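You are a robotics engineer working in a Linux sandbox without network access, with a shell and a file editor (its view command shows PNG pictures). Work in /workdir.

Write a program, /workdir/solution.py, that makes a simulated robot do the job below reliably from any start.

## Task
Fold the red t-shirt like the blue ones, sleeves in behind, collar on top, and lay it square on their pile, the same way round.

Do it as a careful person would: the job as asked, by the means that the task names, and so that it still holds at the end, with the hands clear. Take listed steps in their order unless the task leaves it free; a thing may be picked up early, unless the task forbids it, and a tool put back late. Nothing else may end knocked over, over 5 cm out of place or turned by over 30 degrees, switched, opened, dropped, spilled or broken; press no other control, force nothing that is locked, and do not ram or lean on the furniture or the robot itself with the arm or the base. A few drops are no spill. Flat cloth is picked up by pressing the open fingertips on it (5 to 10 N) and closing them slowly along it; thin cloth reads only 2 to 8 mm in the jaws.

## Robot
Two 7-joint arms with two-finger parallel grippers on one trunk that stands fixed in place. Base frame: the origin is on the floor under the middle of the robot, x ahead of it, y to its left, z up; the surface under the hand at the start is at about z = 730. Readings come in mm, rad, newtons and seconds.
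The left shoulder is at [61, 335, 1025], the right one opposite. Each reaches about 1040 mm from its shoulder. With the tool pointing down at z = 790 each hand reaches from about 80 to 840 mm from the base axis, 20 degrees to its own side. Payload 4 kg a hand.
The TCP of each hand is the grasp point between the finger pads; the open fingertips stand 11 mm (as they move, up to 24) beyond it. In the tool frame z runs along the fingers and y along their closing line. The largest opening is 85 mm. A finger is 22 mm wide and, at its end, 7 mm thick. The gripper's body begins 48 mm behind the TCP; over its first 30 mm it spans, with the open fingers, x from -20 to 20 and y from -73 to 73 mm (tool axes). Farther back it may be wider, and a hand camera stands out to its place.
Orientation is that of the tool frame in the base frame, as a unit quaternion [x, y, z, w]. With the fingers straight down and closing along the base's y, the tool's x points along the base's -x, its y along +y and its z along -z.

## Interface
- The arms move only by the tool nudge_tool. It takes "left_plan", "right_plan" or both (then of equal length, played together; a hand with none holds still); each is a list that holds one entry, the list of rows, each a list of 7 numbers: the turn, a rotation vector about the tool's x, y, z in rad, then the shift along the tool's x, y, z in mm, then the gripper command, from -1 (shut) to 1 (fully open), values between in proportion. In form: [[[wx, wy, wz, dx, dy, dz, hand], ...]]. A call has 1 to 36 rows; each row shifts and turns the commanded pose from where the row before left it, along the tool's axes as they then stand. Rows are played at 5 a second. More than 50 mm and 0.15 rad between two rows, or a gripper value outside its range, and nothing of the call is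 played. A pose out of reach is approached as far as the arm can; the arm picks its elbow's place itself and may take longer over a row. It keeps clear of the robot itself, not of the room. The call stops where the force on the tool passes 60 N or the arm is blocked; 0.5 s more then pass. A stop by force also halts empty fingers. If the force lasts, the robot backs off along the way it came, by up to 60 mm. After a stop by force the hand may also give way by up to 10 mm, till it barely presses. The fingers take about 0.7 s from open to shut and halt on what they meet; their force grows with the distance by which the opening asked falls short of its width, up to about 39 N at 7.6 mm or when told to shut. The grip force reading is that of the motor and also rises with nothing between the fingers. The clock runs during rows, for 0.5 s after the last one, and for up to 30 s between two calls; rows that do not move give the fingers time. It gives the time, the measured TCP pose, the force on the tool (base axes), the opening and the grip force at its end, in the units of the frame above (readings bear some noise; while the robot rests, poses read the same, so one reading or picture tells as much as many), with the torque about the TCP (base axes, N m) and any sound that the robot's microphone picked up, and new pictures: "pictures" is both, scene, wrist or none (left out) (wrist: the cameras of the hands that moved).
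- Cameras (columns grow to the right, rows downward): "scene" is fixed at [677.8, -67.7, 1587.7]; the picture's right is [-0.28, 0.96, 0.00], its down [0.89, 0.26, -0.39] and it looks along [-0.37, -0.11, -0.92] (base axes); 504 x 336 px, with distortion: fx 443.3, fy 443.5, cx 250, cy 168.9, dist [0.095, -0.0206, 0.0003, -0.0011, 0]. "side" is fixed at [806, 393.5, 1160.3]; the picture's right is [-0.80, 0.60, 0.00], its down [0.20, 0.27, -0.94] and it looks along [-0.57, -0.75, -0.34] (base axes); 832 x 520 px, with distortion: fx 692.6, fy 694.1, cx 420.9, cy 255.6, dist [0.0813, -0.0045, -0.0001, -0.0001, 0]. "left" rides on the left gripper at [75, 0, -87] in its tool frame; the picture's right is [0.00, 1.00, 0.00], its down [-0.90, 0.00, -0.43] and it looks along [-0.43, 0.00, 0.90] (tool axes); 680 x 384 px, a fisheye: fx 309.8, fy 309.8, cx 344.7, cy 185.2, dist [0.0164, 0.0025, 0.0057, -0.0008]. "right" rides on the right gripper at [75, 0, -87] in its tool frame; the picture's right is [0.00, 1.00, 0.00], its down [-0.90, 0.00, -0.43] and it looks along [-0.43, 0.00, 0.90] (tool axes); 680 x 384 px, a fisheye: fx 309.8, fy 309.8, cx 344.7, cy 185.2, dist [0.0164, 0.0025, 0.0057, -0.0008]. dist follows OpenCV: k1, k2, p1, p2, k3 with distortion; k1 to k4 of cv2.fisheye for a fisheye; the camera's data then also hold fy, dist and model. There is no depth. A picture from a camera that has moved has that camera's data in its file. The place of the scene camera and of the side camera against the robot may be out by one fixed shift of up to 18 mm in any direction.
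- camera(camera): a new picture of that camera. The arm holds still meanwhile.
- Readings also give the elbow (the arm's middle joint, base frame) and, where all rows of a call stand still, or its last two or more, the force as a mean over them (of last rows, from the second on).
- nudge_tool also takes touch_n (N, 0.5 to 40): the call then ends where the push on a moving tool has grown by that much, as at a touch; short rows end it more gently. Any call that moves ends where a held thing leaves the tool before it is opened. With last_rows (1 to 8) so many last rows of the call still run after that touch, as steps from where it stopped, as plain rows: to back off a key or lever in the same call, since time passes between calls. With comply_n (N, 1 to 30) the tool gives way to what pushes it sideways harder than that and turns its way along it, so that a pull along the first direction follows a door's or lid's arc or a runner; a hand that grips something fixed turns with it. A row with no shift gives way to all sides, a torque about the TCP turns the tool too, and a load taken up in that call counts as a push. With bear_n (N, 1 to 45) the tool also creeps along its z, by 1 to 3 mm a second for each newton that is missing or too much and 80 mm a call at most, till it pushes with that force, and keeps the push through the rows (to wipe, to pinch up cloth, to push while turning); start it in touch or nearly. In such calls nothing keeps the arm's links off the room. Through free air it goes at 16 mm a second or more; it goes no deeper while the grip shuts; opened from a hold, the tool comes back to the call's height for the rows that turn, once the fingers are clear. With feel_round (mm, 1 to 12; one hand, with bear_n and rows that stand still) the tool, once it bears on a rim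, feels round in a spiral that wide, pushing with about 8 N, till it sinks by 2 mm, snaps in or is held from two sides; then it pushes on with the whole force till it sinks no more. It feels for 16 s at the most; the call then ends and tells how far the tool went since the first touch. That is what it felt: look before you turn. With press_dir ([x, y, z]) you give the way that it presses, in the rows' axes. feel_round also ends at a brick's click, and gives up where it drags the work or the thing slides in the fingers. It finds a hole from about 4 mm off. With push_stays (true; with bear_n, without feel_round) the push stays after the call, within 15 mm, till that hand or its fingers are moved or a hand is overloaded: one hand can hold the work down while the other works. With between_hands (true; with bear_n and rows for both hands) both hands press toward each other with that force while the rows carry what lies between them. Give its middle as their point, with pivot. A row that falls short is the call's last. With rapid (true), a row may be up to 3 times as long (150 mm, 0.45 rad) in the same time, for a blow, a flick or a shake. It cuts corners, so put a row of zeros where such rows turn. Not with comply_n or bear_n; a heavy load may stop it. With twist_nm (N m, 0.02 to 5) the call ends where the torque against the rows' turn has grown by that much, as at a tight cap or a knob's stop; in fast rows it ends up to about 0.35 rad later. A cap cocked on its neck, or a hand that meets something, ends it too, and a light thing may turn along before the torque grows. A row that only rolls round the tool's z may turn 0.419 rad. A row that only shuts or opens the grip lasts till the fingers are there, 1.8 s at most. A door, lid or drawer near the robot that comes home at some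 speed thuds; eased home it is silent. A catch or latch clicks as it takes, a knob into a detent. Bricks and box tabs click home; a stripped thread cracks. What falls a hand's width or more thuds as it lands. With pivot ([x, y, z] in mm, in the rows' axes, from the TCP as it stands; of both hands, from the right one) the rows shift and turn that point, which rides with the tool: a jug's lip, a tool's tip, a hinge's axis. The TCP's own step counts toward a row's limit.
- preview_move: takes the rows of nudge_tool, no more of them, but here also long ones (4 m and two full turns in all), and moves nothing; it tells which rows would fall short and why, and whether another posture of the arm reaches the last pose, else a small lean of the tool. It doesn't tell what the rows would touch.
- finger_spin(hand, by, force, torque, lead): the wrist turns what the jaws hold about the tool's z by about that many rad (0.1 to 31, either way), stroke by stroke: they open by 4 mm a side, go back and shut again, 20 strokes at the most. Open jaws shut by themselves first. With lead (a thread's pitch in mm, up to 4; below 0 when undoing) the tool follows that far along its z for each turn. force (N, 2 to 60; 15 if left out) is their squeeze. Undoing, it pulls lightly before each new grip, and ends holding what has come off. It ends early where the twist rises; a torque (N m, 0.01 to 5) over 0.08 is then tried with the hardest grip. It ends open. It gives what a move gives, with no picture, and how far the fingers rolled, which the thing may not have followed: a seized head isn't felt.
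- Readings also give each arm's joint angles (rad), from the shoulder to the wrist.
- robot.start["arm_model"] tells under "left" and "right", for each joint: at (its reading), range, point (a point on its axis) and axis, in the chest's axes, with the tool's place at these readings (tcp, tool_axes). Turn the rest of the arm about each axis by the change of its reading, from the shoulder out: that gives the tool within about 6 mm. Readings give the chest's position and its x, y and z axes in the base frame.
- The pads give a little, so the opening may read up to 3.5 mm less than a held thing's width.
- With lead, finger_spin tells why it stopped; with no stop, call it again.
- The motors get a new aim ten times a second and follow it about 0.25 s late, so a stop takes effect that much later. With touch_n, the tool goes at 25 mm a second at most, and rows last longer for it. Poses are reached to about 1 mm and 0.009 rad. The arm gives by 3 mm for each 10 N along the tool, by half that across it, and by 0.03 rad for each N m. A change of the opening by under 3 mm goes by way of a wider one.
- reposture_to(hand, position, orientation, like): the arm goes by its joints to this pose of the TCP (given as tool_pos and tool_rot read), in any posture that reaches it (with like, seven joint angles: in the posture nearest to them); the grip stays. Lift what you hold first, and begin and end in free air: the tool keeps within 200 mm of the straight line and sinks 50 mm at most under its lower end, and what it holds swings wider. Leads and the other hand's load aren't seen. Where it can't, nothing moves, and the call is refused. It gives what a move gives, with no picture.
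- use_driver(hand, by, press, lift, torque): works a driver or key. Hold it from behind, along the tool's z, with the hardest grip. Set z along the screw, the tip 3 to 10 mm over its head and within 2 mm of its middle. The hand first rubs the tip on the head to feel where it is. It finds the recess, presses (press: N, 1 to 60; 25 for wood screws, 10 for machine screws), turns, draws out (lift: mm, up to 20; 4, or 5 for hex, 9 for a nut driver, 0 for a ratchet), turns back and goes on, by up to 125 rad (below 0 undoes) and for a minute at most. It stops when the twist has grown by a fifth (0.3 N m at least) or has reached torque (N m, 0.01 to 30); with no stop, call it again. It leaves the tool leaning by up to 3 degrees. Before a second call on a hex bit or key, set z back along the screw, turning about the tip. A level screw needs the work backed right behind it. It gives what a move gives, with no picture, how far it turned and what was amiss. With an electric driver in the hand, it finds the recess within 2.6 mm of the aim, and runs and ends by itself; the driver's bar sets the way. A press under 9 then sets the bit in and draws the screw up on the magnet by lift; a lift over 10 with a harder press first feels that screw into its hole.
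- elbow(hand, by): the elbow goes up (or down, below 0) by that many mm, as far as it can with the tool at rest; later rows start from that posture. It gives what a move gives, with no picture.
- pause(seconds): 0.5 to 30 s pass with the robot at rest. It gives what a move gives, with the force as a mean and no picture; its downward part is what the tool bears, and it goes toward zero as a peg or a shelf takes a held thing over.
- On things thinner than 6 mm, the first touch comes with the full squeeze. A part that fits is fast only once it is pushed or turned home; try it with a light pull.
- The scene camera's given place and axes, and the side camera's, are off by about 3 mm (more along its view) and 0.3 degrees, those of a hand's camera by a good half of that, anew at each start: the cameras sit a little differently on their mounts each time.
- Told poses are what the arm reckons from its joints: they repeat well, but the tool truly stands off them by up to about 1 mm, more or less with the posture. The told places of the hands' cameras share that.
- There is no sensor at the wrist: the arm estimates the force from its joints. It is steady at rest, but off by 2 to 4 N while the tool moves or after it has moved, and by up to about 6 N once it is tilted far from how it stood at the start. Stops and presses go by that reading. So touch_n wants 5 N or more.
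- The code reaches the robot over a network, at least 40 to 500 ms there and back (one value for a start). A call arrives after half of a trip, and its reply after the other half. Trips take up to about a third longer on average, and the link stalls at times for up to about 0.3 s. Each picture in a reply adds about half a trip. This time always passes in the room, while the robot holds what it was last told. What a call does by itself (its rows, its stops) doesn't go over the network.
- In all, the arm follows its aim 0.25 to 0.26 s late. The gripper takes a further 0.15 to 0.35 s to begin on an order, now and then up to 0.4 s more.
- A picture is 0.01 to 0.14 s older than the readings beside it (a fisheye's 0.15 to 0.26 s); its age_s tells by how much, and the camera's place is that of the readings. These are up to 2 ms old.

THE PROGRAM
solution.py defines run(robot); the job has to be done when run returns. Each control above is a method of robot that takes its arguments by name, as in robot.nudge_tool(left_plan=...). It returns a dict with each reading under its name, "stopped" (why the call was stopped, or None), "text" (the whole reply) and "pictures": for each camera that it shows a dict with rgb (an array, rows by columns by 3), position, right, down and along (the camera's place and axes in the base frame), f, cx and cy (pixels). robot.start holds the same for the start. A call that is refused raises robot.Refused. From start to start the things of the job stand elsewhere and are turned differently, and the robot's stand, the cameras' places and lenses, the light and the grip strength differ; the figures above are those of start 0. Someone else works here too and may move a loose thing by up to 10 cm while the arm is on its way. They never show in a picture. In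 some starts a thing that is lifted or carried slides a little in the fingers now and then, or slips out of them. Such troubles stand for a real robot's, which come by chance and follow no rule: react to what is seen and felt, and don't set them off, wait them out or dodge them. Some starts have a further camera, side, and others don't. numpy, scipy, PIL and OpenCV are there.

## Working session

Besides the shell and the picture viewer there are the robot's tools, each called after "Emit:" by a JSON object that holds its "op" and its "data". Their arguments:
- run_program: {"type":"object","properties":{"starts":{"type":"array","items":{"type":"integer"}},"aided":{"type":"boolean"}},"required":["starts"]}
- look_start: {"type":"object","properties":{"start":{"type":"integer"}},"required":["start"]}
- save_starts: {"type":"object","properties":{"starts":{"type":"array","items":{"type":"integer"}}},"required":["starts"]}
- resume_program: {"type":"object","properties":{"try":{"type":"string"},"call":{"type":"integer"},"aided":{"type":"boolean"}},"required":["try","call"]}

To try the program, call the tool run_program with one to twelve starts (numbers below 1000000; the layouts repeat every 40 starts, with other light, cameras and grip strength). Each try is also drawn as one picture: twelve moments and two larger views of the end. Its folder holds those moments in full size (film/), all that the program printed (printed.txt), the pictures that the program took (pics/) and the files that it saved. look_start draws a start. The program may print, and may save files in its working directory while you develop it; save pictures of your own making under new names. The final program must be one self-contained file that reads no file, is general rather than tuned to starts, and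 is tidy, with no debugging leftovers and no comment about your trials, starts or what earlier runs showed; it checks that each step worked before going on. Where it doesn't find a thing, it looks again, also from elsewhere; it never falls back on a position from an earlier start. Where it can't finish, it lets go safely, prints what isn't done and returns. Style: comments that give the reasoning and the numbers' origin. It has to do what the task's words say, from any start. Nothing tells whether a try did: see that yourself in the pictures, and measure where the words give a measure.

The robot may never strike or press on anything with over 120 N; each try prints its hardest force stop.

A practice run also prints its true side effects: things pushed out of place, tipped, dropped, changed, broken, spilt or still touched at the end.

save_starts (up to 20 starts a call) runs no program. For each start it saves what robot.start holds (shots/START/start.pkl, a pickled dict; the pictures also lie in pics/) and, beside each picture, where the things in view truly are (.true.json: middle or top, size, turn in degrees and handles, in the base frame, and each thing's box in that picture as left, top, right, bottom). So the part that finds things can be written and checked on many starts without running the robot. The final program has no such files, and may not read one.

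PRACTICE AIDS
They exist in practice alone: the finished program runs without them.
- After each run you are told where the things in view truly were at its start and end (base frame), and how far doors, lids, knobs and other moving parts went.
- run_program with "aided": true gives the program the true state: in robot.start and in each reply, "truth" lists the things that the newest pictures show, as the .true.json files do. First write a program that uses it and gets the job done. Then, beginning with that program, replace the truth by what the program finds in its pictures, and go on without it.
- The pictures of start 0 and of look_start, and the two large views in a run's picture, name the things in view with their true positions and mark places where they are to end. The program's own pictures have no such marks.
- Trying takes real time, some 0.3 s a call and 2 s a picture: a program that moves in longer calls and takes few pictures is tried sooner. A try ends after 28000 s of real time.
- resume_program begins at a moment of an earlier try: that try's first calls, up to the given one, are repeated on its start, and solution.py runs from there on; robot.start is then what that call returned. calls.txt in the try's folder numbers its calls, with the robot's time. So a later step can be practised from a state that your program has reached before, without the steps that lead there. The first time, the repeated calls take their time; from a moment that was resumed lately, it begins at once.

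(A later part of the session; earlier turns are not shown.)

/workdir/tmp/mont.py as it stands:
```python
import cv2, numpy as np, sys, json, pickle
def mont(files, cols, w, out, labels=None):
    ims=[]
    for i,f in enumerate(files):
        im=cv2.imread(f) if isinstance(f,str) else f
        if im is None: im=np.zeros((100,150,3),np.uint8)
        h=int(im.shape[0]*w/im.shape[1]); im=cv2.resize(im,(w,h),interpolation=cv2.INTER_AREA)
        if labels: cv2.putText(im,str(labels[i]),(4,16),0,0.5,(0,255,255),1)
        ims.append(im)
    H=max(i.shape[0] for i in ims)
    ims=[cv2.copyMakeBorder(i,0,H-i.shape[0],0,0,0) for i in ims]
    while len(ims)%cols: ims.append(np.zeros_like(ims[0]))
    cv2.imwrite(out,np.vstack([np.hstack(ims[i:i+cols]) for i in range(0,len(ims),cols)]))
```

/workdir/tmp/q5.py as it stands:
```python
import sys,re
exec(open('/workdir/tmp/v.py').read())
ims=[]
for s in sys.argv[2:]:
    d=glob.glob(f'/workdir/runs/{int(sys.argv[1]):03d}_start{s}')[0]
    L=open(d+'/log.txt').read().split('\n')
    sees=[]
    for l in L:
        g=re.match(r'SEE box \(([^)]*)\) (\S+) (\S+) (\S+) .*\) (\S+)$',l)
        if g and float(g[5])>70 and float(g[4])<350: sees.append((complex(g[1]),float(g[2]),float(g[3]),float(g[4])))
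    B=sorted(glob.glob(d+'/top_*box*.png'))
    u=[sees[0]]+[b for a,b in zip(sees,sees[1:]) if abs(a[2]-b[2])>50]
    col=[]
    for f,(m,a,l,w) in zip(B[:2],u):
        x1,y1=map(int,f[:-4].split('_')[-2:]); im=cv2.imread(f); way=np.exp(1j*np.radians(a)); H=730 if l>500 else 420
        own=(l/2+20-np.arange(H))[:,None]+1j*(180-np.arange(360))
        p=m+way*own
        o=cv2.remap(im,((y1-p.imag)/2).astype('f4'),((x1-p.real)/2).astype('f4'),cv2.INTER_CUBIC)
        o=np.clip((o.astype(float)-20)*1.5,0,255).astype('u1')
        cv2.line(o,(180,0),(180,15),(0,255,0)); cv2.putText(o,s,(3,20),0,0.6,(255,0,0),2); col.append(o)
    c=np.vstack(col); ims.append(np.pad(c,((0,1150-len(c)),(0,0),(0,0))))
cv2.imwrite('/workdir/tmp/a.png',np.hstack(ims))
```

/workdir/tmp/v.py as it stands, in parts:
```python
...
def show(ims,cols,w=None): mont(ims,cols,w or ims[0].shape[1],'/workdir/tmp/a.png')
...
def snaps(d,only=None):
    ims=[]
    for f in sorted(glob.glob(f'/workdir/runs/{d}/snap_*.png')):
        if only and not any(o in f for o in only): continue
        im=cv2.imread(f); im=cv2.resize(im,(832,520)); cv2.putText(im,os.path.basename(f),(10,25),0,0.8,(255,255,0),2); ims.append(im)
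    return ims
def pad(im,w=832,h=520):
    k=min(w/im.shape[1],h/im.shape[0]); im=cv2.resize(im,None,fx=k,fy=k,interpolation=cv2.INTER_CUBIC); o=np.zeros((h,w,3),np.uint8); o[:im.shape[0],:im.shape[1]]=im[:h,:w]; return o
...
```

View /workdir/tmp/b.png

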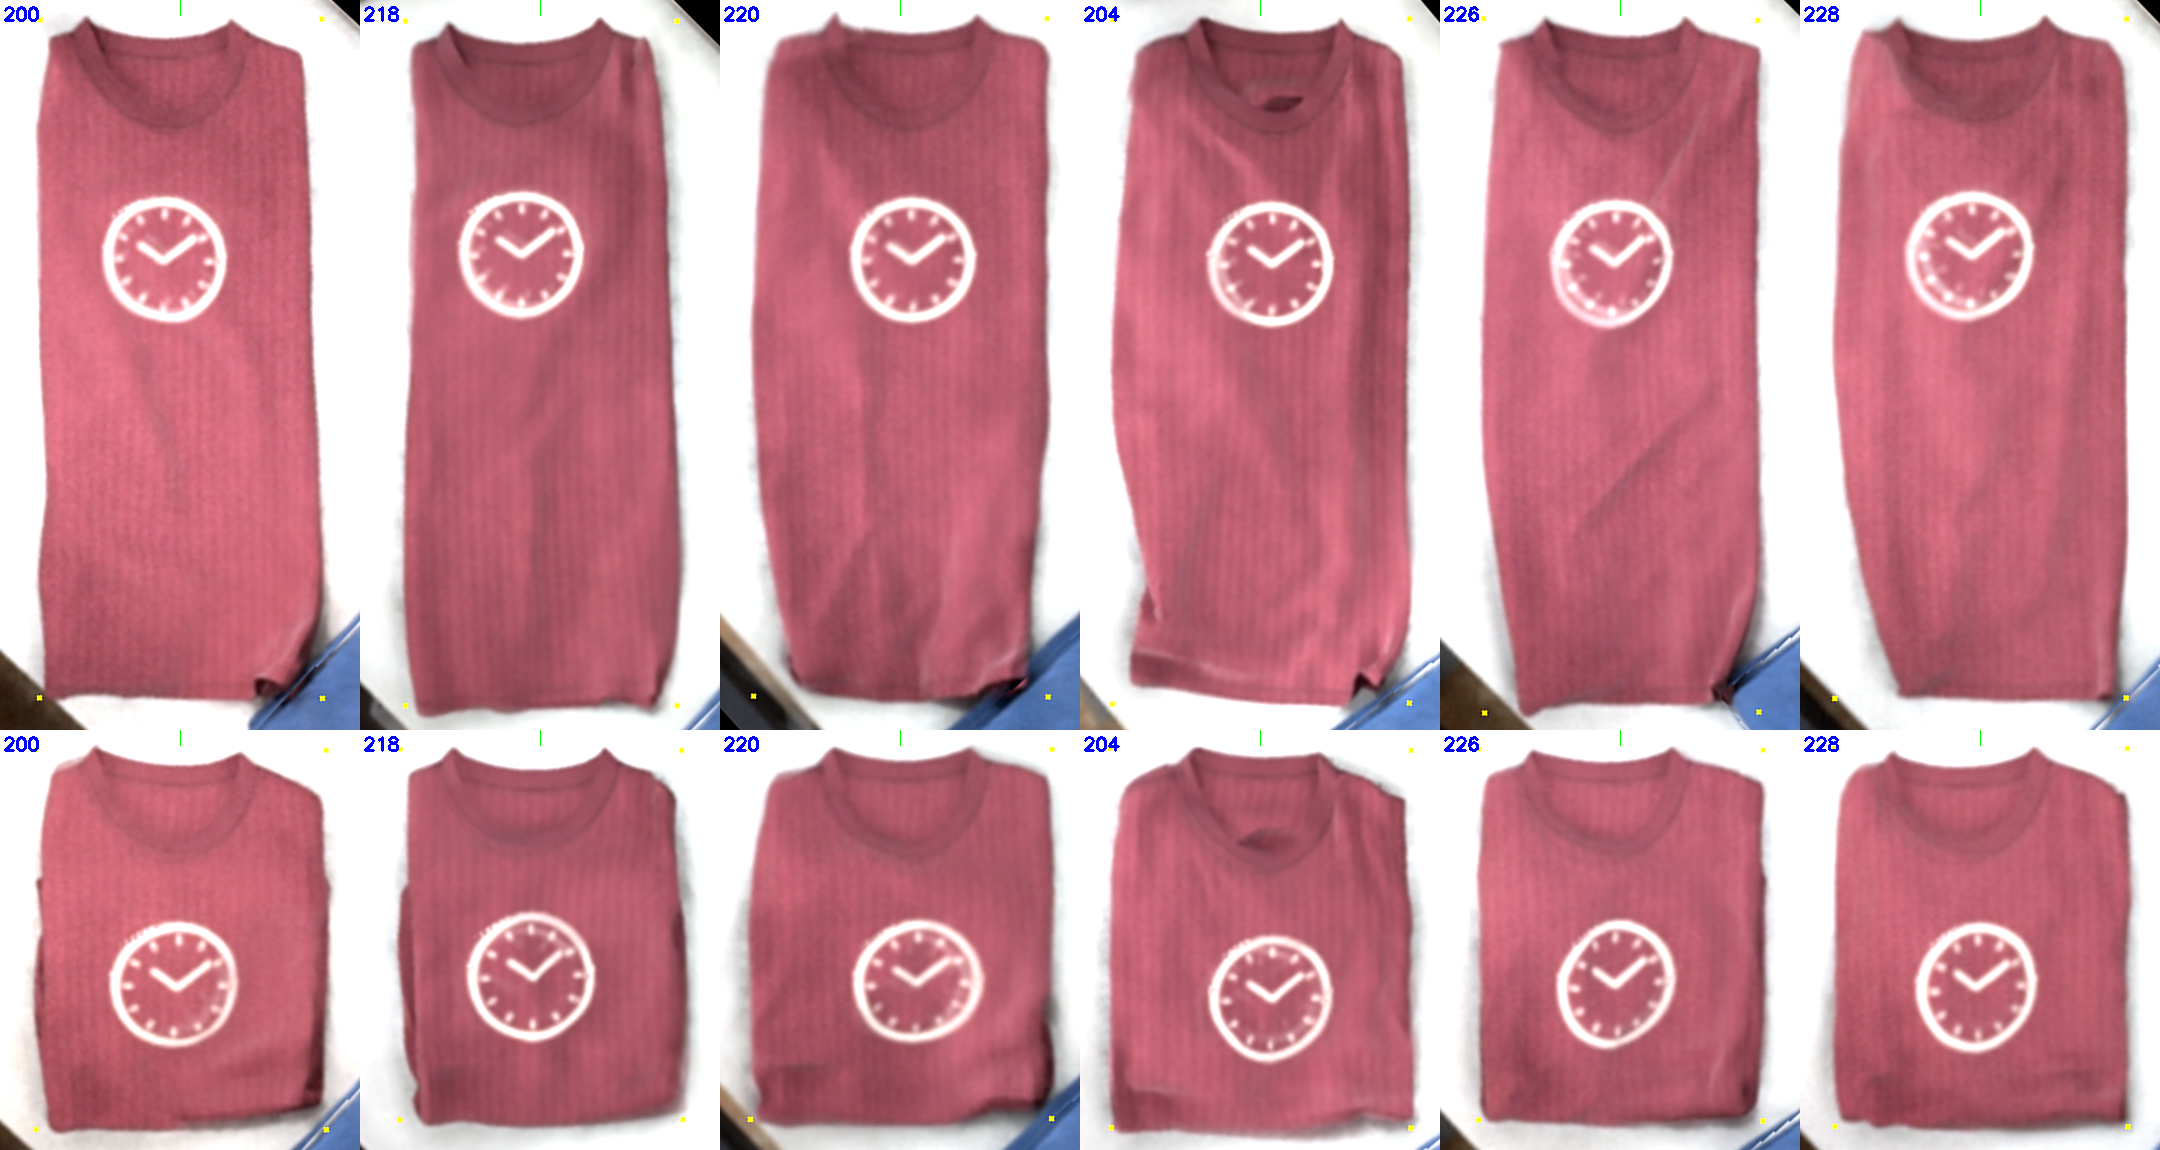

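View /workdir/tmp/a.png

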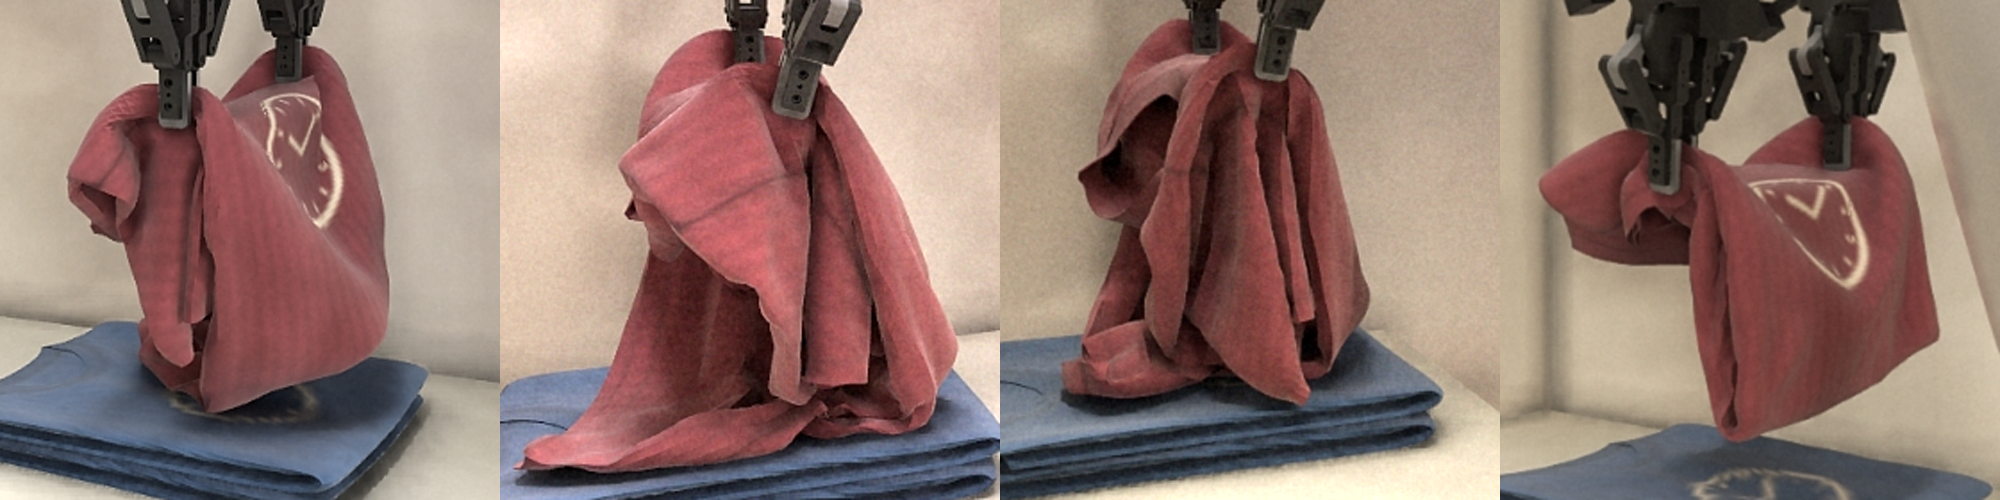

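```bash
cd /workdir; for d in $(ls -d runs/01[6-9]* runs/02[0-9]* runs/031*); do n=$(grep -c "" $d/calls.txt); if grep -q "def lay_on_pile" $d/solution.py; then echo "$d $(grep -A6 'def lay_on_pile' $d/solution.py | grep -o 'pinch_both_edges.*' | head -1 | cut -c38-) $(ls $d | grep -c snap) $(grep -m2 -E 'PACKET' $d/log.txt | cut -c1-22 | tr '\n' ' ')"; fi; done | tail -40; ls dev
```

```text
runs/016_start91  11 
runs/017_start91  10 
runs/018_start91  4 
runs/019_start91  7 
runs/020_start91 grip, 42, packet.way, DEEP_PINCH) 0 
runs/021_start91 15, 42, packet.way, DEEP_PINCH, lean=-15) 0 
runs/022_start91 15, 42, packet.way, DEEP_PINCH, lean=-15) 4 
runs/023_start91 packet.length / 2 - 128, 26, packet.way, 62, lean=-10, tilt=13) 0 
runs/024_start91 packet.length / 2 - 158, 24, packet.way, 62, lean=-10, tilt=13) 4 
runs/025_start91 packet.length / 2 - 158, 24, packet.way, 62, lean=-10, tilt=13) 5 
runs/026_start91 packet.length / 2 - 158, 24, packet.way, 62, lean=-10, tilt=13) 5 
runs/027_start91 packet.length / 2 - 158, 24, packet.way, 62, lean=-10, tilt=13) 5 
runs/028_start91 packet.length / 2 - 158, 24, packet.way, 62, lean=-10, tilt=13) 4 
runs/029_start91 packet.length / 2 - 158, 24, packet.way, 62, lean=-10, tilt=13) 3 
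runs/031_start91 acket, 162, 21, packet.way, lean=-10, tilt=13) 6 PACKET misfit 558.6 [  PACKET misfit 106.3 [- 
e1.py
e2.py
e3.py
e4.py
e5.py
e6.py
e7.py
e8.py
expA.py
expB.py
expC.py
expD.py
expE.py
expF.py
expG.py
expH.py
expI.py
expJ.py
expS.py
expT.py
fit.py
jam.py
known.py
lib0.py
lib1.py
stop.py
```

```bash
cd /workdir; grep -A22 "def lay_on_pile" runs/022_start91/solution.py | cut -c1-170; python3 - <<'E'
exec(open('/workdir/tmp/v.py').read())
ims=[]
for d in ('022_start91','024_start91'):
    F=sorted(glob.glob(f'/workdir/runs/{d}/snap_*.png'))[:4]
    for f in F:
        im=cv2.imread(f); m=(im[...,2].astype(int)-im[...,1]>40)&(im[...,0]>im[...,1]-5); ys,xs=np.nonzero(m); cy,cx=int(np.median(ys)),int(np.median(xs)); r=150
        o=cv2.resize(np.pad(im,((r,r),(r,r),(0,0)))[cy:cy+2*r,cx:cx+2*r],(400,400),interpolation=cv2.INTER_CUBIC); cv2.putText(o,d[:3]+os.path.basename(f)[4:],(3,390),0,0.6,(255,0,0),2); ims.append(o)
show(ims,4,400)
E
```

```text
def lay_on_pile(arms, bench, view, packet):
    """Carry the folded shirt by all its layers, where the hem end surely lies beneath, and lay it on the pile."""
    pile, top = bench.pile, bench.pile_top
    line = pinch_both_edges(arms, view, packet, 15, 42, packet.way, DEEP_PINCH, lean=-15)
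    way = pile.way * line.way / packet.way
    end = pile.middle + pile.way * packet.local(line.middle)
    line.carry(top + 225, end - pile.way * 90, top + 225, way, 10 * pile.way)
    snap(arms, "hang")  #DEV
    # The hands lean ahead to hold the collar up, as far as the right wrist can come toward its shoulder.
    lean = np.clip((abs(end + way * -100 - SHOULDER["right"]) - 250) / 6.5, 10, 32)
    # Going forward lays the lower end. The collar droops and would be swept under, so it lands going back.
    path = [(-75, 185, 0.5), (5, 100, 1), (35, 85, 1), (18, 50, 0.7), (0, 25, 0)]
    legs = [{**line.at(end + pile.way * along, top + height, way, part * lean * pile.way), "step": LAYING if height > 90 else 15}
            for along, height, part in path]
    arms.move(*legs[:3]); snap(arms, "down"); legs = legs[3:]  #DEV
    arms.move(*legs)
    snap(arms, "upright")  #DEV
    arms.check_hold(*HANDS)
    arms.release(*HANDS)
    snap(arms, "laid")  #DEV


def draw_square(arms, bench, packet):
```

View /workdir/tmp/a.png

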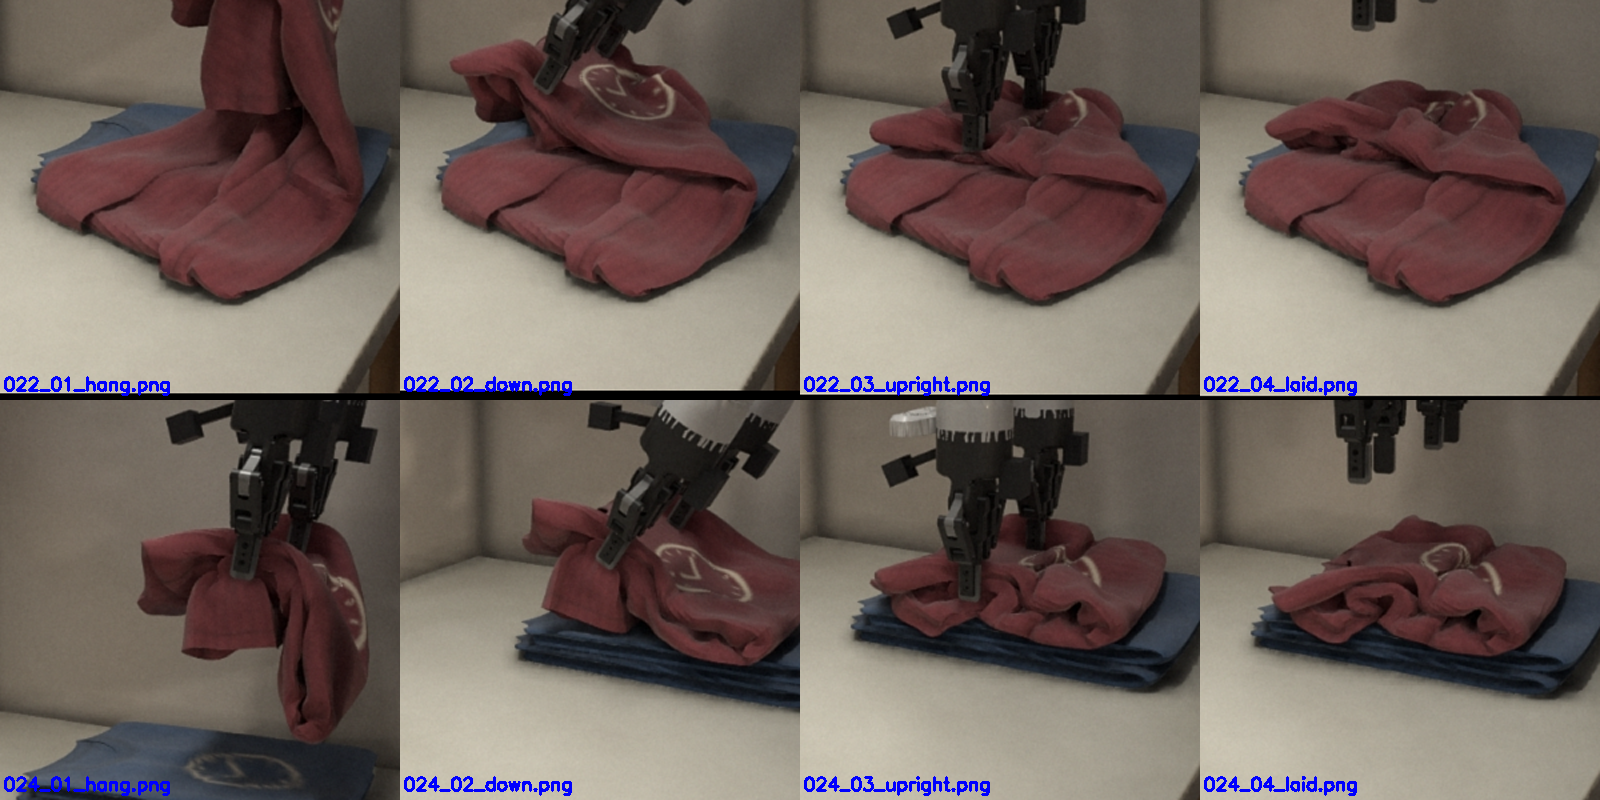

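```bash
cd /workdir; grep -h -B1 "fold line" runs/035_start*/log.txt | grep -E "fold line|MATCH" | sed -e 's/corner 0 shoulder 0//' | cut -c1-175 | head -0; for s in 208 211 234 200 204 228; do echo == $s; grep -E "fold line|^MATCH score (8|9|10|11|12)" runs/035_start$s/log.txt | sed -e 's/corner 0 shoulder 0//' -e "s/'//g"| cut -c1-175; done; for s in 206 239; do echo == $s; grep -B4 "SETBACK the .* did not get" runs/035_start$s/log.txt | cut -c1-230; done; python3 tmp/q5.py 35 206 239 208 214; cp tmp/a.png tmp/b.png; python3 - <<'E'
exec(open('/workdir/tmp/v.py').read())
ims=[]
for s,ks in ((208,(1,2)),(211,(1,2)),(234,(1,)),(200,(1,))):
    F=sorted(glob.glob(f'/workdir/runs/035_start{s}/top_*see*.png'))
    for k in ks:
        im=pad(cv2.imread(F[k]),660,432); cv2.putText(im,f'{s} {k}',(3,425),0,0.6,(255,0,0),2); ims.append(im)
show(ims,3,660)
E
```

```text
== 208
MATCH score 82.5 way 105.0 side -1  front 101 {hem: 0, side: 0, armpit: 83, cuff: 94, sleeve: 95, shoulder: 100, neck: 100}
MATCH score 96.0 way 98.3 side -1  front 101 {hem: 0, side: 0, armpit: 100, cuff: 100, sleeve: 100, shoulder: 100, neck: 100}
MATCH score 95.6 way 84.1 side -1  front 101 {hem: 63, side: 90, armpit: 100, cuff: 100, sleeve: 100, shoulder: 88, neck: 80}
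   fold line: neck flat 100.0 lower off (29-14.9j)
== 211
MATCH score 100.7 way 99.9 side -1  front 101 {hem: 0, side: 8, armpit: 100, cuff: 100, sleeve: 100, shoulder: 100, neck: 100}
MATCH score 91.5 way 91.9 side -1  front 101 {hem: 0, side: 20, armpit: 100, cuff: 100, sleeve: 100, shoulder: 100, neck: 100}
== 234
MATCH score 99.4 way 96.1 side -1  front 101 {hem: 0, side: 4, armpit: 100, cuff: 100, sleeve: 100, shoulder: 100, neck: 100}
   fold line: neck flat 100.0 lower off (45.6+74.7j)
MATCH score 92.2 way 82.9 side -1  front 101 {hem: 56, side: 94, armpit: 100, cuff: 100, sleeve: 100, shoulder: 94, neck: 60}
   fold line: neck flat 100.0 lower off (36.6-8.6j)
== 200
MATCH score 105.1 way 94.0 side -1  front 101 {hem: 23, side: 14, armpit: 100, cuff: 100, sleeve: 100, shoulder: 100, neck: 100}
   fold line: neck flat 100.0 lower off (34.9+56.5j)
== 204
MATCH score 96.5 way 92.5 side -1  front 101 {hem: 0, side: 18, armpit: 100, cuff: 100, sleeve: 100, shoulder: 100, neck: 100}
   fold line: neck flat 100.0 lower off (42.1+49.7j)
== 228
MATCH score 98.3 way 92.6 side -1  front 101 {hem: 0, side: 14, armpit: 100, cuff: 100, sleeve: 100, shoulder: 100, neck: 100}
   fold line: neck flat 100.0 lower off (37.2+43.2j)
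MATCH score 93.6 way 91.4 side -1  front 101 {hem: 63, side: 22, armpit: 100, cuff: 100, sleeve: 100, shoulder: 100, neck: 100}
   fold line: neck flat 100.0 lower off (26.3+30.9j)
== 206
   start (247.1-387.6j) 12 
STEP open_out
  #69 nudge t=242.8 real=1999 L(456,246,370) r-12 l0 o85.2 F3 sw14 R(248,-388,101) r-161 l0 o34.8 F2 sw22 ey-370
     > right hand out of reach, approached as far as the arm can: row 21 (row 21: joint 4 at its end (1 is at the shoulder); short by 41.0 mm and 0.0 rad)
SETBACK the right hand did not get to its place
--
   start (246.3-386.1j) 12 
STEP open_out
  #76 nudge t=269.7 real=2031 L(459,248,370) r-13 l0 o85.2 F3 sw10 R(248,-386,101) r-161 l0 o34.8 F1 sw30 ey-377
     > right hand out of reach, approached as far as the arm can: row 20 (row 20: joint 4 at its end (1 is at the shoulder); short by 42.0 mm and 0.0 rad)
SETBACK the right hand did not get to its place
--
  #102 nudge t=357.6 real=3131 L(357,-311,390) r-65 l22 o85.2 F1 sw16 R(848,-550,164) r-15 l28 o31.6 F1 sw16 ey-414
pass_on
  #103 nudge t=359.3 real=3135 L(364,-307,386) r-65 l22 o81.1 F1 sw16 R(815,-554,179) r-17 l26 o36.4 F1 sw4 ey-428
     > left hand out of reach, approached as far as the arm can: row 1 (row 1: the arm would meet the other arm; short by 34.0 mm and 0.035 rad)
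SETBACK the left hand did not get to its place
== 239
  #76 nudge t=254.9 real=2530 L(812,141,28) r-15 l28 o2.1 F4 sw1 R(739,-198,166) r12 l2 o3.6 F5 sw93 ey-178
  #77 nudge t=258.2 real=2577 L(813,144,153) r-15 l28 o32.1 F2 sw2 R(739,-204,167) r11 l2 o3.6 F2 sw93 ey-181
  #78 nudge t=261.4 real=2622 L(602,-90,360) r-39 l22 o80.1 F2 sw8 R(739,-204,167) r11 l2 o3.6 F1 sw93 ey-181
     > left hand out of reach, approached as far as the arm can: row 9 (row 9: the arm would meet the other arm; short by 12.0 mm and 0.017 rad)
SETBACK the left hand did not get to its place
```

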